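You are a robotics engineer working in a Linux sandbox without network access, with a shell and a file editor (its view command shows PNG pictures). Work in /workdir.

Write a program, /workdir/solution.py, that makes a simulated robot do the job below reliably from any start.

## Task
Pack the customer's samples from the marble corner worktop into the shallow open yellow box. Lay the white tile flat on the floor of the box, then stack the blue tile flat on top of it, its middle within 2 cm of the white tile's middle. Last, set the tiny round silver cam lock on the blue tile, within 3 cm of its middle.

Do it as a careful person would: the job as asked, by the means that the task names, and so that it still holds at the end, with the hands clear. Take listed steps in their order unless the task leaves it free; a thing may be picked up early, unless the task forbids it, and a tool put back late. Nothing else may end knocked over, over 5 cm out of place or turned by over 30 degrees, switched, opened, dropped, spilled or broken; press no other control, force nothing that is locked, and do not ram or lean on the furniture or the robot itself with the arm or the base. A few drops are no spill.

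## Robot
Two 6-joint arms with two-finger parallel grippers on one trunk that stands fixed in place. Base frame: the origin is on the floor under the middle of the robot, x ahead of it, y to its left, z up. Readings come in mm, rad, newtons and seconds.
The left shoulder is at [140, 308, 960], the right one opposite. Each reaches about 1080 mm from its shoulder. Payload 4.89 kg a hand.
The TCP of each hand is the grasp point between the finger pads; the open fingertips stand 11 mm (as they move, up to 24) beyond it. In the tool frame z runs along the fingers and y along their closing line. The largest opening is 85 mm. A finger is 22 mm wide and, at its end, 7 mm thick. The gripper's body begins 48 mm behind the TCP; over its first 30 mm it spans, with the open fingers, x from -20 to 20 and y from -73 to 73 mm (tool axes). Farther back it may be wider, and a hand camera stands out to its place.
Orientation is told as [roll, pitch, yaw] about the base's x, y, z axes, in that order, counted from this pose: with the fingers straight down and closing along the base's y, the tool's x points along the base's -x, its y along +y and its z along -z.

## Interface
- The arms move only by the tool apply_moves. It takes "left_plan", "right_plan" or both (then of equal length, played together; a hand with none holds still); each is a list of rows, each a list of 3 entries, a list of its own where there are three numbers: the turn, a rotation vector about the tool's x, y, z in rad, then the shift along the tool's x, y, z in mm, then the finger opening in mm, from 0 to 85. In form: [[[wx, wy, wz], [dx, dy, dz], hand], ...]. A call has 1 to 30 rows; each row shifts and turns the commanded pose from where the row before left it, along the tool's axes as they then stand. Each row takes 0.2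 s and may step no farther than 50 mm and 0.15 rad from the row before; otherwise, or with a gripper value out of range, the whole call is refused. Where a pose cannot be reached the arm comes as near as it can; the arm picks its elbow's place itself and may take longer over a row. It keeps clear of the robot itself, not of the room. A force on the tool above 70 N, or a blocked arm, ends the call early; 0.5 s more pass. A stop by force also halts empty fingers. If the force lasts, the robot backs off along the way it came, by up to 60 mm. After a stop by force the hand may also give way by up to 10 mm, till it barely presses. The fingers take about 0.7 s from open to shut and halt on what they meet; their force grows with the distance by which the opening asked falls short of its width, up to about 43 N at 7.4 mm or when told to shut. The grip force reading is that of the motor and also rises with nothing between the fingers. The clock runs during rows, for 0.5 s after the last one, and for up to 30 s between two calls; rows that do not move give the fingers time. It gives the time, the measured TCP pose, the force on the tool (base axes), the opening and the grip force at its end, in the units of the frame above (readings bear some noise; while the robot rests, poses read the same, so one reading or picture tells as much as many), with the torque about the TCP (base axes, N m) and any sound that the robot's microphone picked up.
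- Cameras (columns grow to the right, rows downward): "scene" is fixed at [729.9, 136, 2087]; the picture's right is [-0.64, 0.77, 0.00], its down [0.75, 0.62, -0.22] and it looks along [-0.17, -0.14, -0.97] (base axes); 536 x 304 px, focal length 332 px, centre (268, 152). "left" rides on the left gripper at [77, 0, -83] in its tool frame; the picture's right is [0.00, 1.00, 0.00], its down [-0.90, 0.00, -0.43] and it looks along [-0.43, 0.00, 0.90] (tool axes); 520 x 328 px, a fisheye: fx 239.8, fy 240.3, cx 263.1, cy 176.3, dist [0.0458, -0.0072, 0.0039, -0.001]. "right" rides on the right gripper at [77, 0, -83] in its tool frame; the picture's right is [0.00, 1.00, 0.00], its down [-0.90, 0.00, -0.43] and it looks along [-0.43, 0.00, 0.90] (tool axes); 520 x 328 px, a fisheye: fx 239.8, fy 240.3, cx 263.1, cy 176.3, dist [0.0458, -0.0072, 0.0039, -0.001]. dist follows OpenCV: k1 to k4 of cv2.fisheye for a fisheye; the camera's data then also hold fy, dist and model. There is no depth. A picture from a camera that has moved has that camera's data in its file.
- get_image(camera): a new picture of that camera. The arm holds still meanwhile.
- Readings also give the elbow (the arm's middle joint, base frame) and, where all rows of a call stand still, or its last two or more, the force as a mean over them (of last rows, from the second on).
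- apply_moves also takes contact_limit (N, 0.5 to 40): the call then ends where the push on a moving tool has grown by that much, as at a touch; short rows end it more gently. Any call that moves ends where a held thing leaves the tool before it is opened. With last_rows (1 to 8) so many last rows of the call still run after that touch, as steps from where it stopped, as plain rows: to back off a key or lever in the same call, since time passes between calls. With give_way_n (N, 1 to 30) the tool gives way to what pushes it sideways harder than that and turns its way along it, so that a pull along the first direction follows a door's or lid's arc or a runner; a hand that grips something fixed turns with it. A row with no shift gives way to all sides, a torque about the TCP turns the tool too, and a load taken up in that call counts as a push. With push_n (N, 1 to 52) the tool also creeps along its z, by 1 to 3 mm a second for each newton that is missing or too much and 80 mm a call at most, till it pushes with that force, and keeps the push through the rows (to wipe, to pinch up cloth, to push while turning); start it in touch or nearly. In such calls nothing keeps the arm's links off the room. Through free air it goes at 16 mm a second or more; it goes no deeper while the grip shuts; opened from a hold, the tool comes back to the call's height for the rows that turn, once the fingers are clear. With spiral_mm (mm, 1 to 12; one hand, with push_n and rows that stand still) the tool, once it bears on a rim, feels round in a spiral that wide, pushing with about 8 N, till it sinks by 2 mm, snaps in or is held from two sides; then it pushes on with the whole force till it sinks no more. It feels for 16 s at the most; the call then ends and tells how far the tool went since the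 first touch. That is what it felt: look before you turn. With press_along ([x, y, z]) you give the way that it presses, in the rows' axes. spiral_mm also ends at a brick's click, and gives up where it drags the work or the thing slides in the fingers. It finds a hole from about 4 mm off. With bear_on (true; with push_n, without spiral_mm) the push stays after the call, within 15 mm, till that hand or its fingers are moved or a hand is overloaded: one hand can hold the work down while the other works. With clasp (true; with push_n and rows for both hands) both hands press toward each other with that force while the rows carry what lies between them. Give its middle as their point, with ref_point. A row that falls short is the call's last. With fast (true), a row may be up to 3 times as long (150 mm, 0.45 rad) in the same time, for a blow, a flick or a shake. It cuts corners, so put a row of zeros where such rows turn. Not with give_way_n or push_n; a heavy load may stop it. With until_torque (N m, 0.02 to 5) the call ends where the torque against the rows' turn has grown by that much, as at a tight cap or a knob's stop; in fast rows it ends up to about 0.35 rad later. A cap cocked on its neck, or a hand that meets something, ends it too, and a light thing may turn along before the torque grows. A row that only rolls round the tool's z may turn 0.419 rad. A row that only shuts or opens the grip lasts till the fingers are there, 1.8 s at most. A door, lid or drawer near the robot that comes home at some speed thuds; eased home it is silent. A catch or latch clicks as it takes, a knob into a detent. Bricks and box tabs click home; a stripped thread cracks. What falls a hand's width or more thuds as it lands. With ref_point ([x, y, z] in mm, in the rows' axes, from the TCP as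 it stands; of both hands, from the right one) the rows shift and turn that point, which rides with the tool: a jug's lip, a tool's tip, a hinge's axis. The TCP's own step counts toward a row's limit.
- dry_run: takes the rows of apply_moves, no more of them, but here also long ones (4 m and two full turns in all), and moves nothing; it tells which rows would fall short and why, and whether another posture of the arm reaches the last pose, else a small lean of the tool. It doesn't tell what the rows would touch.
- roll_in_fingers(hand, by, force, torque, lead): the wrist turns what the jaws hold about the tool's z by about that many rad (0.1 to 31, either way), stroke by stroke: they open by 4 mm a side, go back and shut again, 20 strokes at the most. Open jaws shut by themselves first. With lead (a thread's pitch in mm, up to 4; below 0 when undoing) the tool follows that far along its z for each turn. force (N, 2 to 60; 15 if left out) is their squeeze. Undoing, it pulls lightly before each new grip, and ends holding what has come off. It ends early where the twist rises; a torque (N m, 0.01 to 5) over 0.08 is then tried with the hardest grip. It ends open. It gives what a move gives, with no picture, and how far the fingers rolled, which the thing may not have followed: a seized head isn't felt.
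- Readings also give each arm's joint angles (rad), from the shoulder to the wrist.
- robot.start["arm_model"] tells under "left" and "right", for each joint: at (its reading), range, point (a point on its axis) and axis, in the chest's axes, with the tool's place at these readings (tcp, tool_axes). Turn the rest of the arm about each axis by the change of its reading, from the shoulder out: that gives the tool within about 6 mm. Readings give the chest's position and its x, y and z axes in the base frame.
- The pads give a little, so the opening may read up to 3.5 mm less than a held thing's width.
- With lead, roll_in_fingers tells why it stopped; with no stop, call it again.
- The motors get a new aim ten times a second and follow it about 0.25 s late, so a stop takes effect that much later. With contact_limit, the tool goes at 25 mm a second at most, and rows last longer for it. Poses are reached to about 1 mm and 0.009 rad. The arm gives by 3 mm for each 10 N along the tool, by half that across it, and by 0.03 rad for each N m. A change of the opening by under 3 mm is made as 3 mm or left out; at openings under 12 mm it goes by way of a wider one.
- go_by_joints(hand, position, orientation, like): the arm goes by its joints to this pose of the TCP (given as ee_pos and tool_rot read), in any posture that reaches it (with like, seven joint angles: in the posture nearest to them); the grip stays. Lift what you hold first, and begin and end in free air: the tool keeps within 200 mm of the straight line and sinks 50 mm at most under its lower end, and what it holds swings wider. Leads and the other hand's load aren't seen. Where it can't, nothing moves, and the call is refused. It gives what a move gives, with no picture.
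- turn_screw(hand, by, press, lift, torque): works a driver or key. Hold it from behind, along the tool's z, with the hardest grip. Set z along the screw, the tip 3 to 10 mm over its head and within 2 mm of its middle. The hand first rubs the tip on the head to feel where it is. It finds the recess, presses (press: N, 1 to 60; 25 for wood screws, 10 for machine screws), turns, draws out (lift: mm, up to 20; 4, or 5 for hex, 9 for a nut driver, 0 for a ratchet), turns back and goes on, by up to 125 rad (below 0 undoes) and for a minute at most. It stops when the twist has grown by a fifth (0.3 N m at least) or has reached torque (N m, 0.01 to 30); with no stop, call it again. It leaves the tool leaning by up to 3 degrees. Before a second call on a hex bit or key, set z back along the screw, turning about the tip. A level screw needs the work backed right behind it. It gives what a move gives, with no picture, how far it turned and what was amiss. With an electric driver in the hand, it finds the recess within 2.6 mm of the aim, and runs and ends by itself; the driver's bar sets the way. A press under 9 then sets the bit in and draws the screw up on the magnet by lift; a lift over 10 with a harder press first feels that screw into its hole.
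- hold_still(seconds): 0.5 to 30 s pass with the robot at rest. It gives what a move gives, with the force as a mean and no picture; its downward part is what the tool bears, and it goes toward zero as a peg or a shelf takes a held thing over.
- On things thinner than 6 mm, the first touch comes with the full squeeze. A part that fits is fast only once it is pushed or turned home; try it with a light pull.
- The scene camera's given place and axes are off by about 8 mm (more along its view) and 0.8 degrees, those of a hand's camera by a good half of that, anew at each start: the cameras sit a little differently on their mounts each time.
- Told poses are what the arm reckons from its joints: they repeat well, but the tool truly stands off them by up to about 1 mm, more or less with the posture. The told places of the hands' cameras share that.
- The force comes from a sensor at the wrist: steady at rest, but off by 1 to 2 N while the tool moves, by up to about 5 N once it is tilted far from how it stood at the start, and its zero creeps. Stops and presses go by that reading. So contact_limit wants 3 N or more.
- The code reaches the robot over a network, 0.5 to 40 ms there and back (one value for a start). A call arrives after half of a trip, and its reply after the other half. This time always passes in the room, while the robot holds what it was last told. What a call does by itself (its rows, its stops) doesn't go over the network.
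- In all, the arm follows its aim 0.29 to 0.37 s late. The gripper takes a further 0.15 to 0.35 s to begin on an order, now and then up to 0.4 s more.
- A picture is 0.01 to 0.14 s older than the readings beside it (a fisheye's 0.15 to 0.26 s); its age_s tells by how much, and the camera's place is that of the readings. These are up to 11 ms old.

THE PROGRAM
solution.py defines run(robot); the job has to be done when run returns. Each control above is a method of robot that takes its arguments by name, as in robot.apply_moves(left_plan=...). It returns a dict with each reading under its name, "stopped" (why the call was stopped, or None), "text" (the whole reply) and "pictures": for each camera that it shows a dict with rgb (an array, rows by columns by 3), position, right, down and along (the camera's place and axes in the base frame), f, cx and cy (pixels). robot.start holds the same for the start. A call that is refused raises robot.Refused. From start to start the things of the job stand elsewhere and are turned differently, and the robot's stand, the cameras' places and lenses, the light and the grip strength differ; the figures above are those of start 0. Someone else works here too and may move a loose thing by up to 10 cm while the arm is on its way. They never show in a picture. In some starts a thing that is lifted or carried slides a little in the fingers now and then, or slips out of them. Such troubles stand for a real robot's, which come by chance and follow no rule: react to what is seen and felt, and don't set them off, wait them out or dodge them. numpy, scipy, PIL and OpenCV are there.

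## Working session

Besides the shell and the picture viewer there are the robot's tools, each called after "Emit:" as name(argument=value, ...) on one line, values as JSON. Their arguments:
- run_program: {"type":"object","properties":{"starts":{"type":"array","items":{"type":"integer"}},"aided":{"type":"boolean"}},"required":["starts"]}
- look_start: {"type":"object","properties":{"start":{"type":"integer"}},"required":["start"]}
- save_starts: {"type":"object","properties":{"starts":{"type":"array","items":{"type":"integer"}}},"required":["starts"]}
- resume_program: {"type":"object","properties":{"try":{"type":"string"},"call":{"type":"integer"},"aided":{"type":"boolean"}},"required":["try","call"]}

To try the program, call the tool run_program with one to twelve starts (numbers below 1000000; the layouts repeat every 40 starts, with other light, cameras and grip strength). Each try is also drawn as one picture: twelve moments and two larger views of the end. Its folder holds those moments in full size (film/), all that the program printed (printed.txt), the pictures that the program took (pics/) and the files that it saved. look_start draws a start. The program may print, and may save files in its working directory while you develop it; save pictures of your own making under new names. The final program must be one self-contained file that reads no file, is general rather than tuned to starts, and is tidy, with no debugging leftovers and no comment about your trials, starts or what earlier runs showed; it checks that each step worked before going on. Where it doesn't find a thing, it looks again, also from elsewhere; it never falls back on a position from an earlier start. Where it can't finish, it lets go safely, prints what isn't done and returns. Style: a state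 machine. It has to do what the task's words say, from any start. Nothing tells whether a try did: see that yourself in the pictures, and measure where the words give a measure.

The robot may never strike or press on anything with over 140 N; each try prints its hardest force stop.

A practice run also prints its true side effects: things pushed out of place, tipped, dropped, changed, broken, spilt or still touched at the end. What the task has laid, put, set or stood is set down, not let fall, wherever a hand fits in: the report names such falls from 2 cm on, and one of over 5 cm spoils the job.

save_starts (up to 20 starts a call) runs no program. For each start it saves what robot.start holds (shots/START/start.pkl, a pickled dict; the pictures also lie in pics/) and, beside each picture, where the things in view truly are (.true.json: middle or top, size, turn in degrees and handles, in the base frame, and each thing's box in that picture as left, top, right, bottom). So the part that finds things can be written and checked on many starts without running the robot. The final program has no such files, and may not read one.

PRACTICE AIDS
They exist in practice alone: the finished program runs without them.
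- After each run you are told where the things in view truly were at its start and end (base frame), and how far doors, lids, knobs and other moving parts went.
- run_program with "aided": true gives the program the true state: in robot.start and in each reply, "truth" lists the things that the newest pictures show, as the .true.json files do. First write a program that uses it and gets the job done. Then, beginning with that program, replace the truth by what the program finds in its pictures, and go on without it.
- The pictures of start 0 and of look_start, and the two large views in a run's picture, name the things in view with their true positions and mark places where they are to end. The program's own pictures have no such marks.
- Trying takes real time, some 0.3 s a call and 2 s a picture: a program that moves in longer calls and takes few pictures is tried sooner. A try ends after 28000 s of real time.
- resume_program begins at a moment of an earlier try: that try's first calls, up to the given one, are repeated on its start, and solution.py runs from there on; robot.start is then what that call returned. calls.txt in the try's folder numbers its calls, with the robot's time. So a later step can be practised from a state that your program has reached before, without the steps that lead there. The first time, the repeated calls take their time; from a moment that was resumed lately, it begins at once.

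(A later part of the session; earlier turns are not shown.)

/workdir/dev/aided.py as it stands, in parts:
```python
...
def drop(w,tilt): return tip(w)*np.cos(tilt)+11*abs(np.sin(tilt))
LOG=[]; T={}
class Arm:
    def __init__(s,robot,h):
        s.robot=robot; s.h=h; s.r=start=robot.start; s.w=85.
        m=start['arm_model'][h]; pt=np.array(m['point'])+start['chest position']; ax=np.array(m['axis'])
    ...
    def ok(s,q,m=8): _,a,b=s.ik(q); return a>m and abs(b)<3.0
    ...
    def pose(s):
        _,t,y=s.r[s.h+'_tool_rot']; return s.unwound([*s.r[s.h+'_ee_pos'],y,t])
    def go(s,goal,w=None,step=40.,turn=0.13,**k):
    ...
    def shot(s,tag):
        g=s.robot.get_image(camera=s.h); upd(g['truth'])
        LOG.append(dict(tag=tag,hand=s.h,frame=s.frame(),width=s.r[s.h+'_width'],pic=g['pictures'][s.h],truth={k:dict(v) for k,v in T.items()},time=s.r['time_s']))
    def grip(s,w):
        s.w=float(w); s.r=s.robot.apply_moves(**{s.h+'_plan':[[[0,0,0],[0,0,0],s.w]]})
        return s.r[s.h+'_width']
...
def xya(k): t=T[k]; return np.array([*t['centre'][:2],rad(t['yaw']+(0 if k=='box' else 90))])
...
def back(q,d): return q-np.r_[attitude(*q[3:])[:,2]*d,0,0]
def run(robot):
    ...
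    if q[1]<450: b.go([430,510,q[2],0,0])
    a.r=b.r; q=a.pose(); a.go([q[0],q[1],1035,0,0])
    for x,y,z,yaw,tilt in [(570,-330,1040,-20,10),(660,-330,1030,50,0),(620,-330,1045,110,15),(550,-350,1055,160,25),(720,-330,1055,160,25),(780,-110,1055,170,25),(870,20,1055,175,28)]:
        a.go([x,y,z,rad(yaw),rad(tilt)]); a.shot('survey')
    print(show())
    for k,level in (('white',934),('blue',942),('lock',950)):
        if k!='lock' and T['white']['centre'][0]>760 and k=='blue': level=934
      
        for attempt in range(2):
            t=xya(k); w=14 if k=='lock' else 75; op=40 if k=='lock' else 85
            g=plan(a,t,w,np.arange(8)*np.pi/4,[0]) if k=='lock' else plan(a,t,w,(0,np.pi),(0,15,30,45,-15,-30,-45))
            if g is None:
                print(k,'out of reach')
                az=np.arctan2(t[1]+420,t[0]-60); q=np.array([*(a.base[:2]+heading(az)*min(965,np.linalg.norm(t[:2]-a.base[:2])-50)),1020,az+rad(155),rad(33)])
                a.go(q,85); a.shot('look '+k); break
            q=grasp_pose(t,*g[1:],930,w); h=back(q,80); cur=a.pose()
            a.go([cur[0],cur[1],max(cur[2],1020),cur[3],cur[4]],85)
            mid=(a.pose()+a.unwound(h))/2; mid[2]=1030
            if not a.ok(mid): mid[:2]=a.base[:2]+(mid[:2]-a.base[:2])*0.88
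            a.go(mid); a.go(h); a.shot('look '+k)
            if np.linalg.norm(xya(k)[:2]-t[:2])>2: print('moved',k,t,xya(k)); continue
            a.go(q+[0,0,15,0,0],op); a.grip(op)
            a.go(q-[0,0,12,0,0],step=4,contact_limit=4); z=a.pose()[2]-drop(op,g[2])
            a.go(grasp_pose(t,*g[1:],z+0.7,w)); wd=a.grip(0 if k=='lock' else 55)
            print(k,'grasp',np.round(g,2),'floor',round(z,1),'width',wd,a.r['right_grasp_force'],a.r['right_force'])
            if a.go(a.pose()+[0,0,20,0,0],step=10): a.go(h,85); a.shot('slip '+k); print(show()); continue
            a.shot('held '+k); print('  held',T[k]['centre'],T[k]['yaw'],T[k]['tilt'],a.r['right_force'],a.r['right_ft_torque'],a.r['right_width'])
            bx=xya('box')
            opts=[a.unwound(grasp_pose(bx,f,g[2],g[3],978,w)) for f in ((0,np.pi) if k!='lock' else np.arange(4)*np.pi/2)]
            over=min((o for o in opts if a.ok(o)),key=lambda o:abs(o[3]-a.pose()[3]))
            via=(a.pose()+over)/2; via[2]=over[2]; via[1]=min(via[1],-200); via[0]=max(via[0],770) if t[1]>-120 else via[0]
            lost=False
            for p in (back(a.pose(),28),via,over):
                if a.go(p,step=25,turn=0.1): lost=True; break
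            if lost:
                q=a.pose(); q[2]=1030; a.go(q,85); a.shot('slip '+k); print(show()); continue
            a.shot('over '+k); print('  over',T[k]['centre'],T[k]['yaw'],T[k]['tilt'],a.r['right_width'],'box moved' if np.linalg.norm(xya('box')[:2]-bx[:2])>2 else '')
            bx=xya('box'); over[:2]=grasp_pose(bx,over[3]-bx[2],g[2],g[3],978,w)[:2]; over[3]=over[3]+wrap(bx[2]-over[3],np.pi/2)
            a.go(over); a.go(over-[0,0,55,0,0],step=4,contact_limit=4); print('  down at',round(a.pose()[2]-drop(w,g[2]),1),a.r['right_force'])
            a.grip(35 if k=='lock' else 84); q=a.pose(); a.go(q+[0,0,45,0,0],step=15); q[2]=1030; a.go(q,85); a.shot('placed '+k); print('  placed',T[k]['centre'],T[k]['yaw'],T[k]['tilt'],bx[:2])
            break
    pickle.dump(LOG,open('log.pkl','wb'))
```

```bash
cd /workdir; for d in runs/00[5-8]*; do echo $d; cut -c1-260 $d/printed.txt; done
```

```text
runs/005_start0
{'white': ([895.0, 3.0, 934.0], 66.0, 0), 'blue': ([794.0, -235.0, 934.0], -90.0, 0), 'lock': ([788.0, -474.0, 936.0], 30.0, 0), 'box': ([591.0, -308.0, 947.0], 62.0, 0)}
white grasp [ 2.16  3.14 -0.35  0.  ] floor 929.5 width 74.7 43.0 [0.1, 0.2, 0.0]
  held [895.0, 2.0, 954.0] 66.0 1 [0.7, -1.0, -2.8] [0.1, 0.04, 0.01] 74.7
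  over [591.0, -309.0, 983.0] 152.0 0 74.7 
  down at 934.8 [0.5, 1.0, -1.6]
  placed [591.0, -311.0, 938.0] 152.0 0 [ 591. -308.]
blue grasp [0.01 0.   0.   0.  ] floor 930.0 width 74.7 42.9 [0.1, 0.3, 0.9]
  held [794.0, -236.0, 953.0] -90.0 0 [-0.2, 0.4, -1.7] [-0.06, -0.02, 0.0] 74.7
  over [591.0, -310.0, 981.0] -28.0 1 74.7 
  down at 943.0 [0.3, 0.5, 0.8]
  placed [591.0, -309.0, 946.0] -28.0 0 [ 591. -308.]
lock grasp [0.   3.93 0.   0.  ] floor 929.9 width 14.1 43.1 [0.0, 0.2, 0.1]
  held [788.0, -476.0, 956.0] 30.0 0 [0.1, 0.6, -0.1] [-0.08, 0.02, -0.01] 14.1
  over [592.0, -309.0, 985.0] 17.0 0 14.1 
  down at 950.5 [0.3, 0.4, 1.3]
  placed [592.0, -310.0, 956.0] 17.0 0 [ 591. -308.]
runs/005_start1
{'white': ([820.0, 72.0, 934.0], -90.0, 0), 'blue': ([659.0, -152.0, 934.0], -90.0, 0), 'lock': ([668.0, -296.0, 936.0], 169.0, 0), 'box': ([509.0, -397.0, 947.0], -141.0, 0)}
white grasp [ 1.09  0.   -0.17  0.  ] floor 930.3 width 74.8 39.8 [0.6, -0.6, 0.8]
  held [820.0, 71.0, 954.0] -90.0 0 [0.6, -0.6, -1.4] [0.08, 0.09, 0.02] 74.8
  over [510.0, -397.0, 981.0] -51.0 0 74.8 
  down at 935.2 [0.0, 0.4, -0.1]
  placed [510.0, -397.0, 938.0] -51.0 0 [ 509. -397.]
blue grasp [0.04 0.   0.   0.  ] floor 930.8 width 75.1 39.5 [0.2, 0.5, -0.2]
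  held [659.0, -152.0, 955.0] -90.0 1 [0.2, 0.0, -2.2] [0.01, 0.04, -0.01] 75.1
  over [510.0, -397.0, 981.0] -51.0 0 75.1 
  down at 943.6 [-0.3, 0.2, -1.2]
  placed [510.0, -398.0, 946.0] -52.0 0 [ 509. -397.]
lock grasp [0.04 1.57 0.   0.  ] floor 930.5 width 13.9 40.4 [-0.1, 0.1, 0.2]
  held [668.0, -296.0, 956.0] 169.0 0 [0.6, 0.3, -0.8] [-0.05, 0.1, 0.0] 13.9
  over [509.0, -397.0, 983.0] 130.0 0 13.9 
  down at 951.4 [-0.1, -0.1, 0.8]
  placed [508.0, -397.0, 956.0] 129.0 0 [ 509. -397.]
runs/005_start2
{'white': ([930.0, 65.0, 934.0], 130.0, 0), 'blue': ([1001.0, -116.0, 934.0], -90.0, 0), 'lock': ([865.0, -260.0, 936.0], 135.0, 0), 'box': ([665.0, -436.0, 947.0], 137.0, 0)}
white grasp [ 2.57  3.14 -0.44  0.  ] floor 931.0 width 74.8 24.6 [-0.2, 0.6, -0.3]
  held [930.0, 65.0, 953.0] 130.0 1 [0.7, 0.1, -1.6] [-0.09, 0.11, -0.04] 74.8
  over [664.0, -437.0, 981.0] 46.0 0 74.8 
  down at 935.9 [1.2, -0.1, 0.0]
  placed [666.0, -437.0, 938.0] 47.0 0 [ 665. -436.]
blue grasp [ 2.54  0.   -0.44  0.  ] floor 931.1 width 74.8 25.3 [-0.4, -0.3, -0.5]
  held [1001.0, -117.0, 953.0] -90.0 1 [0.9, -0.4, -2.0] [0.0, 0.08, 0.01] 74.8
  over [664.0, -436.0, 980.0] -133.0 0 74.8 
  down at 943.8 [1.1, -0.3, 0.1]
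  placed [666.0, -437.0, 946.0] -133.0 0 [ 665. -436.]
lock grasp [0.01 2.36 0.   0.  ] floor 931.1 width 14.0 25.0 [0.2, -0.4, -0.5]
  held [865.0, -260.0, 956.0] 135.0 0 [0.7, -0.7, 0.1] [0.1, 0.09, -0.01] 14.0
  over [665.0, -437.0, 983.0] 92.0 0 14.0 
  down at 951.3 [1.1, 0.4, 1.2]
  placed [664.0, -436.0, 956.0] 92.0 0 [ 665. -436.]
runs/005_start3
{'white': ([925.0, 47.0, 934.0], 63.0, 0), 'blue': ([750.0, -74.0, 934.0], -90.0, 0), 'lock': ([639.0, -465.0, 936.0], 17.0, 0), 'box': ([448.0, -218.0, 947.0], 119.0, 0)}
white grasp [ 5.95  0.    0.61 30.  ] floor 931.1 width 74.8 32.0 [1.3, -0.6, -0.2]
  held [925.0, 47.0, 954.0] 63.0 0 [1.7, -1.3, -3.1] [0.05, 0.14, 0.0] 74.8
STOP 33.1 stopped in row 10 (right hand): the held thing left the tool; the commanded pose is now the measured one 55.2 , 1.0]]
stopped in row 10 (right hand): the held thing left the tool; the commanded pose is now the measured one
{'white': ([838.0, -106.0, 941.0], 128.0, 5), 'blue': ([750.0, -74.0, 934.0], -90.0, 0), 'lock': ([639.0, -465.0, 936.0], 17.0, 0), 'box': ([448.0, -218.0, 947.0], 119.0, 0)}
STOP 41.2 stopped in row 2 (right hand): the force on the tool passed its limit at 70 N (the readings are from after the stop); the commanded pose is now the measured one 85.2 , 1.0]]
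stops so far: 1, the hardest at 70 N
stopped in row 2 (right hand): the force on the tool passed its limit at 70 N (the readings are from after the stop); the commanded pose is now the measured one
white grasp [0.09 3.14 0.   0.  ] floor 994.5 width 55.2 0.0 [0.7, -1.2, 0.1]
  held [838.0, -106.0, 941.0] 128.0 5 [0.5, -0.7, -0.5] [0.07, 0.1, -0.02] 55.2
  over [838.0, -106.0, 941.0] 128.0 5 55.2 
  down at 940.3 [0.6, -0.5, 1.3]
  placed [838.0, -106.0, 941.0] 128.0 5 [ 448. -218.]
blue grasp [0.06 0.   0.   0.  ] floor 945.9 width 56.4 3.0 [-0.2, -1.2, 9.9]
short [750.9 -74.3 985.7   0.   -0. ] [-1.1   0.2  -5.5  -0.    0.01]
  held [750.0, -74.0, 934.0] -90.0 0 [-0.4, -0.6, -1.0] [0.06, -0.05, -0.03] 55.2
  over [750.0, -74.0, 934.0] -90.0 0 55.2 
  down at 940.3 [0.1, -0.7, 0.9]
  placed [750.0, -74.0, 934.0] -90.0 0 [ 448. -218.]
lock grasp [0.04 3.93 0.   0.  ] floor 931.4 width 13.9 31.7 [1.0, 0.0, 0.0]
  held [639.0, -465.0, 956.0] 17.0 0 [-0.1, -0.8, 0.2] [0.08, 0.02, 0.0] 13.9
  over [448.0, -218.0, 983.0] -16.0 0 13.9 
  down at 935.5 [0.3, -0.2, 1.2]
  placed [447.0, -219.0, 940.0] -16.0 0 [ 448. -218.]
```

View /workdir/runs/005_start3/film.png

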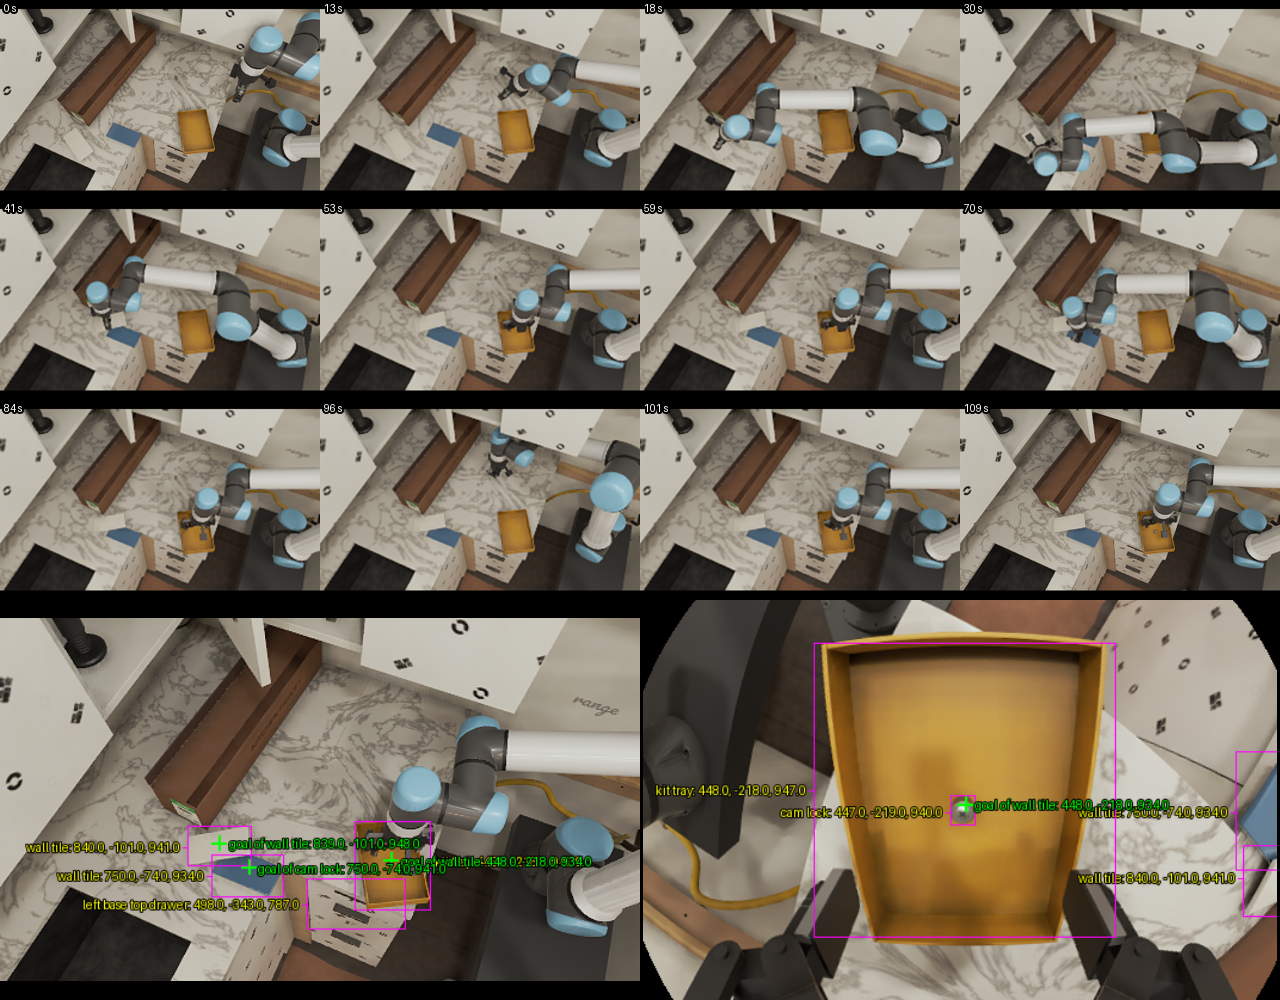

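```bash
cd /workdir; python3 - <<'E'
s=open('dev/aided.py').read()
s=s.replace("LOG=[]; T={}","""LOG=[]; T={}
def print(*a):
    open('dev.txt','a').write(' '.join(str(x) for x in a)+'\\n')""")
s=s.replace("via[0]=max(via[0],770) if t[1]>-120 else via[0]","via[0]=760 if t[1]>-120 else via[0]; v0=back(a.pose(),28); v1=v0.copy(); v1[0]=min(v1[0],790); v1[2]=over[2]")
s=s.replace("for p in (back(a.pose(),28),via,over):","for p in (v0,v1,via,over):")
s=s.replace("            if np.linalg.norm(xya(k)[:2]-t[:2])>2","            if T[k]['tilt']>2 or T[k]['centre'][2]<925: break\n            if np.linalg.norm(xya(k)[:2]-t[:2])>2")
s=s.replace("range(2):","range(3):")
open('dev/aided.py','w').write(s)
E
cp dev/aided.py solution.py
```

```text
(no output)
```

Emit:
run_program(starts=[4,5,6,7,8,9,10,11,12,13,14,15], aided=true)

```text
start 4: the program ran to its end; ended at 93 s after 81 calls; force stops 0; side effects: none; picture: runs/006_start4/film.png
truly, at the start (base frame, mm): wall tile middle [858.0, 22.0, 934.0], turned -165.0 degrees; kit tray top [622.0, -274.0, 934.0], turned 74.0 degrees; wall tile middle [834.0, -156.0, 934.0], turned -90.0 degrees; cam lock middle [753.0, -263.0, 936.0], turned 131.0 degrees; kit tray middle [622.0, -274.0, 947.0], turned 74.0 degrees
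truly, at the end (base frame, mm): wall tile middle [858.0, 22.0, 934.0], turned -165.0 degrees; kit tray top [622.0, -274.0, 934.0], turned 74.0 degrees; wall tile middle [622.0, -275.0, 938.0], turned -16.0 degrees; cam lock middle [623.0, -274.0, 948.0], turned 119.0 degrees; kit tray middle [622.0, -274.0, 947.0], turned 74.0 degrees; left base top drawer middle [548.0, -343.0, 787.0], slid to 0.0 (shut 0.0, open 380.0)
truly, parts that move: left base top drawer slides from 0 (shut) to 380 (open) mm: 0 at the start, 0 to 0 on the way, 0 at the end; left base middle drawer slides from 0 (shut) to 380 (open) mm: 0 at the start, 0 to 0 on the way, 0 at the end

start 5: the program ran to its end; ended at 71 s after 61 calls; force stops 0; side effects: none; picture: runs/006_start5/film.png
truly, at the start (base frame, mm): wall tile middle [1025.0, 45.0, 934.0], turned 62.0 degrees; kit tray top [529.0, -309.0, 934.0], turned 57.0 degrees; wall tile middle [750.0, -206.0, 934.0], turned -90.0 degrees; cam lock middle [683.0, -459.0, 936.0], turned -153.0 degrees; kit tray middle [529.0, -309.0, 947.0], turned 57.0 degrees; left base top drawer middle [498.0, -343.0, 787.0], slid to 0.0 (shut 0.0, open 380.0); hinge plate middle [695.0, -448.0, 1412.0], turned -176.0 degrees
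truly, at the end (base frame, mm): wall tile middle [1025.0, 45.0, 934.0], turned 62.0 degrees; kit tray top [529.0, -309.0, 934.0], turned 57.0 degrees; wall tile middle [529.0, -308.0, 938.0], turned -33.0 degrees; cam lock middle [529.0, -308.0, 948.0], turned -168.0 degrees; kit tray middle [529.0, -309.0, 947.0], turned 57.0 degrees; left base top drawer middle [498.0, -343.0, 787.0], slid to 0.0 (shut 0.0, open 380.0); hinge plate middle [695.0, -448.0, 1412.0], turned -176.0 degrees
truly, parts that move: left base top drawer slides from 0 (shut) to 380 (open) mm: 0 at the start, 0 to 0 on the way, 0 at the end; left base middle drawer slides from 0 (shut) to 380 (open) mm: 0 at the start, 0 to 0 on the way, 0 at the end

start 6: the program ran to its end; ended at 72 s after 61 calls; force stops 0; side effects: none; picture: runs/006_start6/film.png
truly, at the start (base frame, mm): wall tile middle [987.0, 49.0, 934.0], turned 75.0 degrees; kit tray top [733.0, -423.0, 934.0], turned 73.0 degrees; wall tile middle [764.0, -230.0, 934.0], turned -90.0 degrees; cam lock middle [586.0, -345.0, 936.0], turned 157.0 degrees
truly, at the end (base frame, mm): wall tile middle [987.0, 49.0, 934.0], turned 75.0 degrees; kit tray top [733.0, -423.0, 934.0], turned 73.0 degrees; wall tile middle [732.0, -422.0, 938.0], turned -17.0 degrees; cam lock middle [733.0, -423.0, 948.0], turned 163.0 degrees; kit tray middle [733.0, -423.0, 947.0], turned 73.0 degrees; left base top drawer middle [598.0, -343.0, 787.0], slid to 0.0 (shut 0.0, open 380.0); faucet carton middle [1087.0, -390.0, 1005.0], turned 171.0 degrees; hinge plate middle [795.0, -448.0, 1412.0], turned -176.0 degrees; hinge plate middle [797.0, -515.0, 1412.0], turned -180.0 degrees; electrical box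 middle [871.0, -478.0, 1438.0], turned 177.0 degrees
truly, parts that move: left base top drawer slides from 0 (shut) to 380 (open) mm: 0 at the start, 0 to 0 on the way, 0 at the end; left base middle drawer slides from 0 (shut) to 380 (open) mm: 0 at the start, 0 to 0 on the way, 0 at the end

start 7: the program ran to its end; ended at 97 s after 82 calls; force stops 0; side effects: none; picture: runs/006_start7/film.png
truly, at the start (base frame, mm): wall tile middle [752.0, 53.0, 934.0], turned 67.0 degrees; kit tray top [477.0, -210.0, 934.0], turned 132.0 degrees; wall tile middle [755.0, -292.0, 934.0], turned -90.0 degrees; cam lock middle [677.0, -431.0, 936.0], turned 37.0 degrees; kit tray middle [477.0, -210.0, 947.0], turned 132.0 degrees; left base top drawer middle [498.0, -343.0, 787.0], slid to 0.0 (shut 0.0, open 380.0)
truly, at the end (base frame, mm): wall tile middle [789.0, -21.0, 934.0], turned 65.0 degrees; kit tray top [477.0, -210.0, 934.0], turned 132.0 degrees; wall tile middle [477.0, -210.0, 938.0], turned -138.0 degrees; cam lock middle [476.0, -209.0, 948.0], turned -3.0 degrees; kit tray middle [477.0, -210.0, 947.0], turned 132.0 degrees; left base top drawer middle [498.0, -343.0, 787.0], slid to 0.0 (shut 0.0, open 380.0)
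truly, parts that move: left base top drawer slides from 0 (shut) to 380 (open) mm: 0 at the start, 0 to 0 on the way, 0 at the end

start 8: the program ran to its end; ended at 94 s after 81 calls; force stops 0; side effects: none; picture: runs/006_start8/film.png
truly, at the start (base frame, mm): wall tile middle [947.0, 44.0, 934.0], turned -105.0 degrees; kit tray top [698.0, -280.0, 934.0], turned 147.0 degrees; wall tile middle [849.0, -77.0, 934.0], turned -90.0 degrees; cam lock middle [667.0, -456.0, 936.0], turned -10.0 degrees; kit tray middle [698.0, -280.0, 947.0], turned 147.0 degrees; hinge plate middle [745.0, -448.0, 1412.0], turned -176.0 degrees
truly, at the end (base frame, mm): kit tray top [698.0, -280.0, 934.0], turned 147.0 degrees; wall tile middle [698.0, -280.0, 946.0], turned -123.0 degrees; cam lock middle [697.0, -279.0, 956.0], turned -33.0 degrees; kit tray middle [698.0, -280.0, 947.0], turned 147.0 degrees; left base top drawer middle [548.0, -343.0, 787.0], slid to 0.0 (shut 0.0, open 380.0); faucet carton middle [1081.0, -390.0, 1005.0], turned 171.0 degrees; hinge plate middle [745.0, -448.0, 1412.0], turned -176.0 degrees
truly, parts that move: left base top drawer slides from 0 (shut) to 380 (open) mm: 0 at the start, 0 to 0 on the way, 0 at the end

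start 9: the program ran to its end; ended at 95 s after 81 calls; force stops 0; side effects: none; picture: runs/006_start9/film.png
truly, at the start (base frame, mm): wall tile middle [839.0, 84.0, 934.0], turned -20.0 degrees; kit tray top [742.0, -361.0, 934.0], turned -27.0 degrees; wall tile middle [839.0, -159.0, 934.0], turned -90.0 degrees; cam lock middle [772.0, -219.0, 936.0], turned -38.0 degrees; kit tray middle [742.0, -361.0, 947.0], turned -27.0 degrees
truly, at the end (base frame, mm): wall tile middle [741.0, -360.0, 938.0], turned 63.0 degrees; kit tray top [742.0, -361.0, 934.0], turned -27.0 degrees; wall tile middle [743.0, -361.0, 946.0], turned -117.0 degrees; cam lock middle [742.0, -360.0, 956.0], turned -72.0 degrees; kit tray middle [742.0, -361.0, 947.0], turned -27.0 degrees; left base top drawer middle [597.0, -344.0, 787.0], slid to 0.0 (shut 0.0, open 380.0); faucet carton middle [1042.0, -351.0, 1005.0], turned 171.0 degrees
truly, parts that move: left base top drawer slides from 0 (shut) to 380 (open) mm: 0 at the start, 0 to 0 on the way, 0 at the end; right sink cupboard door turns from 0 (shut) to 100 (open) degrees: 0 at the start, 0 to 0 on the way, 0 at the end

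start 10: the program ran to its end; ended at 105 s after 93 calls; force stops 0; side effects: none; picture: runs/006_start10/film.png
truly, at the start (base frame, mm): wall tile middle [894.0, 66.0, 934.0], turned -75.0 degrees; kit tray top [624.0, -338.0, 934.0], turned -52.0 degrees; wall tile middle [904.0, -158.0, 934.0], turned -90.0 degrees; cam lock middle [819.0, -418.0, 936.0], turned 107.0 degrees; kit tray middle [624.0, -338.0, 947.0], turned -52.0 degrees; left base top drawer middle [598.0, -343.0, 787.0], slid to 0.0 (shut 0.0, open 380.0)
truly, at the end (base frame, mm): wall tile middle [624.0, -338.0, 938.0], turned -142.0 degrees; kit tray top [624.0, -338.0, 934.0], turned -52.0 degrees; wall tile middle [625.0, -338.0, 946.0], turned -142.0 degrees; cam lock middle [624.0, -338.0, 956.0], turned 83.0 degrees; kit tray middle [624.0, -338.0, 947.0], turned -52.0 degrees; left base top drawer middle [598.0, -343.0, 787.0], slid to 0.0 (shut 0.0, open 380.0)
truly, parts that move: left base top drawer slides from 0 (shut) to 380 (open) mm: 0 at the start, 0 to 0 on the way, 0 at the end; left base middle drawer slides from 0 (shut) to 380 (open) mm: 0 at the start, 0 to 0 on the way, 0 at the end

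start 11: the program ran to its end; ended at 93 s after 81 calls; force stops 0; side effects: none; picture: runs/006_start11/film.png
truly, at the start (base frame, mm): wall tile middle [940.0, 76.0, 934.0], turned -96.0 degrees; kit tray top [691.0, -342.0, 934.0], turned -166.0 degrees; wall tile middle [786.0, -154.0, 934.0], turned -90.0 degrees; cam lock middle [599.0, -183.0, 936.0], turned 33.0 degrees; kit tray middle [691.0, -342.0, 947.0], turned -166.0 degrees
truly, at the end (base frame, mm): wall tile middle [691.0, -343.0, 938.0], turned 104.0 degrees; kit tray top [691.0, -342.0, 934.0], turned -166.0 degrees; wall tile middle [689.0, -343.0, 946.0], turned -76.0 degrees; cam lock middle [692.0, -342.0, 956.0], turned 14.0 degrees; kit tray middle [691.0, -342.0, 947.0], turned -166.0 degrees; left base top drawer middle [597.0, -344.0, 787.0], slid to 0.0 (shut 0.0, open 380.0); faucet carton middle [1042.0, -349.0, 1005.0], turned 171.0 degrees; hinge plate middle [795.0, -448.0, 1412.0], turned -176.0 degrees
truly, parts that move: left base top drawer slides from 0 (shut) to 380 (open) mm: 0 at the start, 0 to 0 on the way, 0 at the end

start 12: the program ran to its end; ended at 98 s after 81 calls; force stops 0; side effects: none; picture: runs/006_start12/film.png
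truly, at the start (base frame, mm): wall tile middle [851.0, 97.0, 934.0], turned -4.0 degrees; kit tray top [794.0, -311.0, 934.0], turned -1.0 degrees; wall tile middle [934.0, -56.0, 934.0], turned -90.0 degrees
truly, at the end (base frame, mm): wall tile middle [844.0, 158.0, 934.0], turned -3.0 degrees; kit tray top [794.0, -311.0, 934.0], turned -1.0 degrees; wall tile middle [793.0, -312.0, 938.0], turned -91.0 degrees; cam lock middle [794.0, -311.0, 948.0], turned 89.0 degrees; kit tray middle [794.0, -311.0, 947.0], turned -1.0 degrees; faucet carton middle [1042.0, -423.0, 1005.0], turned 171.0 degrees; left base top drawer middle [597.0, -344.0, 787.0], slid to 0.0 (shut 0.0, open 380.0); hinge plate middle [795.0, -448.0, 1412.0], turned -176.0 degrees; hinge plate middle [797.0, -516.0, 1412.0], turned -180.0 degrees; electrical box middle [870.0, -478.0, 1438.0], turned 177.0 degrees
truly, parts that move: left base top drawer slides from 0 (shut) to 380 (open) mm: 0 at the start, 0 to 0 on the way, 0 at the end

start 13: the program ran to its end; ended at 90 s after 81 calls; force stops 0; side effects: none; picture: runs/006_start13/film.png
truly, at the start (base frame, mm): wall tile middle [844.0, 52.0, 934.0], turned 171.0 degrees; kit tray top [639.0, -343.0, 934.0], turned 179.0 degrees; wall tile middle [785.0, -161.0, 934.0], turned -90.0 degrees; cam lock middle [697.0, -244.0, 936.0], turned -163.0 degrees; kit tray middle [639.0, -343.0, 947.0], turned 179.0 degrees; left base top drawer middle [598.0, -343.0, 787.0], slid to 0.0 (shut 0.0, open 380.0)
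truly, at the end (base frame, mm): wall tile middle [639.0, -332.0, 938.0], turned 87.0 degrees; kit tray top [636.0, -348.0, 934.0], turned 176.0 degrees; wall tile middle [640.0, -318.0, 946.0], turned -94.0 degrees; cam lock middle [637.0, -348.0, 956.0], turned 176.0 degrees; kit tray middle [636.0, -348.0, 947.0], turned 176.0 degrees; left base top drawer middle [598.0, -343.0, 787.0], slid to 0.0 (shut 0.0, open 380.0); faucet carton middle [1042.0, -351.0, 1005.0], turned 171.0 degrees
truly, parts that move: left base top drawer slides from 0 (shut) to 380 (open) mm: 0 at the start, 0 to 0 on the way, 0 at the end; left base middle drawer slides from 0 (shut) to 380 (open) mm: 0 at the start, 0 to 0 on the way, 0 at the end

start 14: the program ran to its end; ended at 99 s after 81 calls; force stops 0; side effects: none; picture: runs/006_start14/film.png
truly, at the start (base frame, mm): wall tile middle [833.0, 43.0, 934.0], turned 159.0 degrees; kit tray top [561.0, -418.0, 934.0], turned 127.0 degrees; wall tile middle [862.0, -118.0, 934.0], turned -90.0 degrees; cam lock middle [800.0, -209.0, 936.0], turned -105.0 degrees; kit tray middle [561.0, -418.0, 947.0], turned 127.0 degrees
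truly, at the end (base frame, mm): wall tile middle [560.0, -418.0, 938.0], turned -142.0 degrees; kit tray top [561.0, -418.0, 934.0], turned 127.0 degrees; wall tile middle [561.0, -418.0, 946.0], turned -143.0 degrees; cam lock middle [562.0, -419.0, 956.0], turned -143.0 degrees; kit tray middle [561.0, -418.0, 947.0], turned 127.0 degrees; left base top drawer middle [598.0, -343.0, 787.0], slid to 0.0 (shut 0.0, open 380.0)
truly, parts that move: left base top drawer slides from 0 (shut) to 380 (open) mm: 0 at the start, 0 to 0 on the way, 0 at the end

start 15: the program ran to its end; ended at 71 s after 61 calls; force stops 0; side effects: none; picture: runs/006_start15/film.png
truly, at the start (base frame, mm): wall tile middle [949.0, 27.0, 934.0], turned -138.0 degrees; kit tray top [650.0, -376.0, 934.0], turned -78.0 degrees; wall tile middle [630.0, -151.0, 934.0], turned -90.0 degrees; cam lock middle [511.0, -443.0, 936.0], turned -130.0 degrees; kit tray middle [650.0, -376.0, 947.0], turned -78.0 degrees
truly, at the end (base frame, mm): wall tile middle [949.0, 27.0, 934.0], turned -138.0 degrees; kit tray top [650.0, -376.0, 934.0], turned -78.0 degrees; wall tile middle [650.0, -376.0, 938.0], turned -168.0 degrees; cam lock middle [651.0, -377.0, 948.0], turned -169.0 degrees; kit tray middle [650.0, -376.0, 947.0], turned -78.0 degrees; left base top drawer middle [498.0, -343.0, 787.0], slid to 0.0 (shut 0.0, open 380.0); faucet carton middle [995.0, -390.0, 1005.0], turned 171.0 degrees
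truly, parts that move: left base top drawer slides from 0 (shut) to 380 (open) mm: 0 at the start, 0 to 0 on the way, 0 at the end
```

```bash
cd /workdir; for s in 4 7 8 9 10 11 12 13 14; do echo == $s; grep -vE "^\{|placed|down at" runs/006_start$s/dev.txt | cut -c1-150 | grep -E "STOP|moved|reach|short|white|over" | tr '\n' ';' | sed 's/  */ /g'; echo; done; sed -n 2,14p runs/006_start13/dev.txt | cut -c1-130
```

```text
== 4
short [ 7.7357e+02 -5.4980e+01 1.0300e+03 8.7000e-01 5.5000e-01] [ 5.003e+01 3.928e+01 1.320e+01 1.170e+00 -3.000e-02];short [ 8.71950e+02 -3.00800e+01 1.01331e+03 -1.31000e+00 6.10000e-01] [-48.45 12.88 28.89 3.34 -0.09];short [ 8.6008e+02 1.4240e+01 9.6278e+02 -1.3100e+00 6.1000e-01] [-37.58 -32.04 78.02 3.32 -0.09];short [ 8.6008e+02 1.4240e+01 9.3578e+02 -1.3100e+00 6.1000e-01] [-3.8580e+01 -3.2140e+01 1.0442e+02 3.3100e+00 -9.0000e-02];short [ 8.60080e+02 1.42400e+01 1.04385e+03 -1.31000e+00 6.10000e-01] [-39.48 -32.94 -3.75 3.3 -0.09];white grasp [3.8 0. 0.61 0. ] floor 1025.4 width 55.2 0.0 [-0.1, -0.3, 0.4];short [ 8.2060e+02 -1.8700e+01 1.0601e+03 1.9900e+00 5.2000e-01] [ -0.9 -1. -16.5 0. 0. ];short [ 8.14020e+02 -6.95000e+00 1.06787e+03 1.99000e+00 5.20000e-01] [ 4.08 -11.65 -22.07 0. 0. ]; over [858.0, 22.0, 934.0] -165.0 0 55.2 ; over [622.0, -275.0, 980.0] -15.0 1 75.2 ; over [622.0, -275.0, 984.0] 119.0 0 14.0 ;
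== 7
white grasp [0.17 3.14 0. 0. ] floor 938.0 width 56.4 2.6 [-0.8, -0.5, 7.6];short [ 7.518e+02 5.240e+01 9.767e+02 -4.100e-01 0.000e+00] [-0.2 -0.3 -4. 0. 0. ]; over [789.0, -21.0, 934.0] 65.0 0 55.2 ; over [476.0, -210.0, 977.0] -138.0 1 74.8 ; over [477.0, -209.0, 982.0] -3.0 1 14.0 ;
== 8
white grasp [ 5. 3.14 0.61 15. ] floor 929.9 width 75.2 40.9 [-0.9, 0.2, 1.3]; over [698.0, -280.0, 979.0] -122.0 3 74.8 ; over [698.0, -280.0, 981.0] -123.0 0 74.8 ; over [697.0, -279.0, 983.0] -33.0 0 14.0 ;
== 9
white grasp [ 2.17 0. -0.17 -15. ] floor 930.9 width 74.9 40.8 [1.2, -0.2, 0.4]; over [742.0, -360.0, 981.0] 63.0 0 74.9 ; over [741.0, -361.0, 980.0] -117.0 1 74.9 ; over [742.0, -359.0, 981.0] -71.0 0 14.1 ;
== 10
white grasp [ 2.03 0. -0.35 0. ] floor 930.3 width 74.8 19.5 [0.3, -0.4, 0.5]; over [623.0, -338.0, 981.0] -143.0 0 74.8 ;STOP 55.0 stopped in row 2 (right hand): the held thing left the tool; the commanded pose is now the measured one 55.8 ; over [623.0, -339.0, 981.0] -142.0 0 74.8 ; over [624.0, -338.0, 983.0] 83.0 0 13.9 ;
== 11
white grasp [ 5.03 3.14 0.61 15. ] floor 930.0 width 74.7 25.7 [0.2, 0.6, 0.8]; over [692.0, -342.0, 981.0] 104.0 0 74.7 ; over [691.0, -343.0, 981.0] -76.0 0 74.7 ; over [692.0, -343.0, 983.0] 14.0 1 13.9 ;
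== 12
white grasp [ 2.73 0. -0.44 0. ] floor 938.0 width 55.6 0.8 [2.2, 1.1, 6.4];short [ 8.499e+02 9.090e+01 9.801e+02 1.500e+00 -4.400e-01] [ 0.8 0.3 -4.1 0. 0. ]; over [844.0, 158.0, 934.0] -3.0 0 55.1 ; over [794.0, -311.0, 981.0] -91.0 1 74.8 ; over [793.0, -311.0, 983.0] 89.0 0 14.0 ;
== 13
white grasp [ 2.21 3.14 -0.17 -15. ] floor 930.2 width 75.3 32.3 [0.1, 0.1, 0.3]; over [638.0, -343.0, 981.0] 89.0 0 75.3 ; over [639.0, -342.0, 980.0] -91.0 1 74.9 ; over [637.0, -348.0, 984.0] 176.0 0 14.0 ;
== 14
white grasp [ 1.17 3.14 -0.17 0. ] floor 930.6 width 75.2 34.4 [0.0, 0.7, -0.8]; over [561.0, -417.0, 982.0] -142.0 0 75.2 ; over [561.0, -418.0, 980.0] -143.0 0 75.2 ; over [561.0, -418.0, 983.0] -143.0 1 14.0 ;
white grasp [  2.21   3.14  -0.17 -15.  ] floor 930.2 width 75.3 32.3 [0.1, 0.1, 0.3]
  held [844.0, 52.0, 953.0] 172.0 0 [0.4, 0.2, -1.8] [-0.06, 0.08, -0.01] 75.3
  over [638.0, -343.0, 981.0] 89.0 0 75.3 
  down at 934.6 [-0.1, 0.3, -1.3]
  placed [640.0, -343.0, 938.0] 89.0 0 [ 639. -343.]
blue grasp [0.03 0.   0.   0.  ] floor 930.6 width 74.9 31.5 [0.1, -0.6, -0.6]
  held [785.0, -161.0, 954.0] -90.0 0 [0.1, -0.1, -2.3] [0.01, 0.03, -0.03] 74.9
  over [639.0, -342.0, 980.0] -91.0 1 74.9 
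  down at 943.2 [-0.4, -0.3, -0.1]
  placed [640.0, -343.0, 946.0] -91.0 0 [ 639. -343.]
lock grasp [0.05 1.57 0.   0.  ] floor 930.3 width 14.0 31.9 [0.0, 0.4, 0.3]
  held [697.0, -244.0, 956.0] -163.0 0 [-0.2, -0.3, -0.8] [0.04, -0.02, -0.02] 14.0
  over [637.0, -348.0, 984.0] 176.0 0 14.0 
```

```bash
cd /workdir; cat > dev/vis.py <<'E'
import numpy as np, cv2, pickle, glob, itertools
from scipy.spatial.transform import Rotation as Rot
from scipy.optimize import least_squares
from scipy import ndimage
rad=np.radians
def tip(w): return np.interp(w,[0,14,30,50,75,85],[23.7,23.7,23.1,20.5,14.0,10.4])
def wrap(a,period=2*np.pi): return (a+period/2)%period-period/2
def heading(a): return np.array([np.cos(a),np.sin(a)])
class View:
    def __init__(s,l,mount):
        p=l['pic']; s.l=l; s.rgb=p['rgb']; s.mount=mount
        s.told=np.array(p['position'],float),np.array([p['right'],p['down'],p['along']]).T
        s.f=np.array([p['f'],p['fy']]); s.c=np.array([p['cx'],p['cy']]); s.k=np.array(p['dist'])
        s.tcp,s.R=l['frame']; s.w=l['width']
        s.gray=np.log(cv2.cvtColor(s.rgb,cv2.COLOR_RGB2GRAY).astype(np.float32)+8)
        s.clear=s.mask()
    def pose(s,m=None):
        m=s.mount if m is None else m; o,R=s.told
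        return o+R@m[:3],R@Rot.from_rotvec(m[3:6]).as_matrix()
    def project(s,P):
        o,R=s.pose(); q=(P-o)@R; r=np.hypot(q[...,0],q[...,1])+1e-9; t=np.arctan2(r,q[...,2]); t2=t*t; k=s.k
        d=t*(1+t2*(k[0]+t2*(k[1]+t2*(k[2]+t2*k[3]))))/r
        return (s.c+s.f*q[...,:2]*d[...,None]).astype(np.float32)
    def mask(s):
        h,w=s.gray.shape; v,u=np.mgrid[:h,:w]
        m=(np.hypot((u-s.c[0])/s.f[0],(v-s.c[1])/s.f[1])<1.1).astype(np.uint8)
        hand=np.zeros_like(m); t=tip(s.w); g=s.w/2
        for side in(-1,1):
            for box in (((-11,11),(g,g+8),(t-38,t)),((-14,14),(g,g+22),(t-55,t-30)),((-20,20),(min(g,12),g+30),(-75,t-46))):
                P=np.array(list(itertools.product(*box)))*[1,side,1]
                cv2.fillConvexPoly(hand,cv2.convexHull(s.project(s.tcp+P@s.R.T).astype(np.int32)),1)
        s.hand=hand
        near=cv2.dilate(hand,np.ones((41,41),np.uint8))>0
        dark=(s.rgb.max(2)<0.45*np.percentile(s.rgb.max(2),80))
        hand=cv2.dilate(((hand>0)|(near&dark)).astype(np.uint8),np.ones((9,9),np.uint8))
        return m*(1-hand)
    def sample(s,img,P,border=0):
        uv=s.project(P); return cv2.remap(img,uv[...,0],uv[...,1],cv2.INTER_LINEAR,borderValue=border)
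def grid(x0,x1,y0,y1,res,z):
    X,Y=np.meshgrid(np.arange(x0,x1,res),np.arange(y0,y1,res),indexing='ij'); return np.stack([X,Y,np.full_like(X,z,float)],-1).astype(float)
def load(d):
    mount=np.zeros(7); mount[6]=930
    return [View(l,mount) for l in pickle.load(open(d+'/log.pkl','rb'))],mount
def pale(v):
    rgb=cv2.GaussianBlur(v.rgb,(0,0),1.0).astype(np.float32)+1
    return ((rgb.min(2)/rgb.max(2)>0.68)&(rgb.max(2)>60)&(v.clear>0)).astype(np.uint8)
def calibrate(views,mount,verbose=False):
    for search in (14,4):
        G=grid(350,1150,-680,250,1.5,mount[6]); H=14; O=[]
        for v in views:
            o,_=v.pose(); g=v.sample(v.gray,G); ok=(v.sample(pale(v)*255,G)>250)&(np.linalg.norm(G[...,:2]-o[:2],axis=-1)<1.25*(o[2]-mount[6]))
            O.append((cv2.GaussianBlur(g,(0,0),0.8)-cv2.GaussianBlur(g,(0,0),4),cv2.erode(ok.astype(np.uint8),np.ones((2*H+1,)*2,np.uint8),borderValue=0)))
        M=[]
        for i,j in itertools.combinations(range(len(views)),2):
            both=O[i][1]&O[j][1]; b=H+search; both[:b]=both[-b:]=0; both[:,:b]=both[:,-b:]=0
            pts=cv2.goodFeaturesToTrack(O[i][0],50,0.05,12,mask=both,blockSize=9)
            for u,w in ([] if pts is None else pts[:,0].astype(int)):
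                c=cv2.matchTemplate(O[j][0][w-b:w+b+1,u-b:u+b+1],O[i][0][w-H:w+H+1,u-H:u+H+1],cv2.TM_CCOEFF_NORMED)
                r,q=np.unravel_index(c.argmax(),c.shape)
                if c[r,q]<0.7 or min(r,q)==0 or max(r,q)==2*search: continue
                pk=lambda a:0.5*(a[0]-a[2])/(a[0]-2*a[1]+a[2]-1e-9)
                d=np.array([r+pk(c[r-1:r+2,q])-search,q+pk(c[r,q-1:q+2])-search,0])*1.5
                (oi,Ri),(oj,Rj)=views[i].pose(),views[j].pose()
                M.append((i,j,(G[w,u]-oi)@Ri,(G[w,u]+d-oj)@Rj))
        I,J,A,B=(np.array(x) for x in zip(*M))
        def res(m):
            o,R=(np.array(x) for x in zip(*[v.pose(m) for v in views]))
            def hit(K,D):
                d=np.einsum('nij,nj->ni',R[K],D); return o[K,:2]+d[:,:2]*((m[6]-o[K,2])/d[:,2])[:,None]
            return np.r_[(hit(I,A)-hit(J,B)).ravel(),m[:3]/5,m[3:6]/0.01]
        r=least_squares(res,mount,loss='cauchy',f_scale=1.0,x_scale=[1,1,1,.005,.005,.005,1]); mount[:]=r.x
        e=r.fun[:-6].reshape(-1,2)
    if verbose:
        for i,j in sorted(set(zip(I,J))): print('   ',i,j,((I==i)&(J==j)).sum(),np.round(np.median(e[(I==i)&(J==j)],0),1),end=';')
    return len(M),np.median(np.linalg.norm(e,axis=1))
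E
python3 -c "
import sys,time; sys.path.insert(0,'dev')
from vis import *
np.set_printoptions(suppress=True,linewidth=200)
out={}
for d in sorted(glob.glob('runs/00[56]_*')):
    V,m=load(d); t=time.time(); r=calibrate(V[:7],m,d[-2:] in('t0','t5')); out[d]=m
    print(d[9:],r[0],round(r[1],2),np.round(m[:3],1),np.round(np.degrees(m[3:6]),2),round(m[6],1),V[0].l['pic']['age_s'],round(time.time()-t,1))
pickle.dump(out,open('dev/mounts.pkl','wb'))
"
```

```text
    0 1 2 [ 0.8 -1.8];    0 2 13 [0.1 0.2];    0 3 11 [0. 0.];    0 4 1 [-1.5 -0. ];    1 2 20 [ 0.2 -0.1];    1 3 18 [ 0.4 -0.1];    1 4 18 [0.  0.1];    1 5 5 [-0.2 -0.5];    2 3 26 [ 0.1 -0.1];    2 4 24 [-0.7 -0.1];    2 5 14 [-0.5 -0.2];    3 4 27 [-0.3  0.3];    3 5 11 [-1.1  0.1];    4 5 45 [1.3 1.8];    4 6 6 [2.8 5.3];    5 6 25 [0.7 3. ];start0 266 0.74 [ 3.8  1.5 -4.6] [ 0.29  0.48 -0.46] 930.7 0.205 1.2
start1 224 1.06 [-1.4 -0.3  5.5] [ 0.29  0.17 -0.4 ] 934.3 0.171 1.1
start2 151 0.79 [ 0.6 -1.9  3.1] [0.1  0.34 0.22] 931.2 0.165 1.1
start3 303 0.57 [1.9 0.8 4.7] [ 0.19 -0.07 -0.31] 931.7 0.179 1.1
start10 199 0.99 [ 1.4 -0.6 -0.6] [-0.02  0.15 -0.2 ] 929.1 0.181 1.0
start11 179 0.84 [-5.4 -3.  -5.1] [-0.28  0.6  -0.54] 928.0 0.207 1.0
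start12 248 0.97 [ 4.7 -3.4  4.1] [-0.42 -0.38 -0.29] 929.8 0.214 1.1
start13 155 1.98 [0.8 7.2 4.4] [ 0.15 -0.01  0.04] 935.6 0.229 1.1
start14 298 1.48 [ 0.6 -1.8  4.3] [-0.24  0.33  0.07] 926.6 0.239 1.1
start15 183 1.05 [-2.8 -0.5 -5. ] [ 0.48  0.   -0.24] 928.0 0.231 1.1
start4 183 1.23 [5.  2.1 9.6] [ 0.   -0.37  0.16] 929.9 0.209 1.1
    0 1 3 [-0.2 -0.6];    0 2 11 [0.5 1. ];    0 3 10 [-0.7  1. ];    0 4 1 [ 0.9 -1.8];    1 2 18 [ 0.2 -0.6];    1 3 18 [-0.9 -0.4];    1 4 16 [ 0.7 -0.3];    1 5 2 [-0.3 -1.2];    2 3 31 [-1.3  0.2];    2 4 25 [0.1 0.6];    2 5 14 [-0.2  0. ];    3 4 8 [ 1.7 -0.1];    3 5 7 [-0.4 -0.9];    4 5 33 [-0.1 -0.9];    4 6 8 [-0.1 -0.4];    5 6 37 [0.3 0.4];start5 242 0.93 [-0.8 -1.  10.7] [-0.48  0.26  0.04] 925.6 0.19 1.1
start6 120 2.35 [-5.7  0.4  7.5] [-0.18  0.82  0.45] 928.5 0.245 1.1
start7 280 1.29 [0.5 0.4 6.3] [ 0.67 -0.16  0.02] 928.1 0.205 1.2
start8 240 1.45 [ 1.3 -0.2  0.1] [ 0.63 -0.28 -0.04] 929.3 0.206 1.1
start9 186 1.77 [ 4.7 -0.8 -0.4] [0.04 0.   0.38] 928.9 0.249 1.0
```

```bash
cd /workdir; python3 - <<'E'
s=open('dev/aided.py').read()
s=s.replace("        g=s.robot.get_image(camera=s.h); upd","        s.r=s.robot.hold_still(seconds=0.5); g=s.robot.get_image(camera=s.h); upd")
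s=s.replace("a.grip(op)\n","a.grip(op); a.shot('close '+k)\n            if np.linalg.norm(xya(k)[:2]-t[:2])>2: print('moved late',k,t,xya(k)); a.go(h); continue\n")
s=s.replace("a.shot('over '+k);","a.shot('over '+k) ;")
s=s.replace("            if not a.ok(mid): mid[:2]=a.base[:2]+(mid[:2]-a.base[:2])*0.88","            if not a.ok(mid): mid[:2]=720,-200; mid[4]=0")
open('dev/aided.py','w').write(s)
E
cp dev/aided.py solution.py
```

```text
(no output)
```

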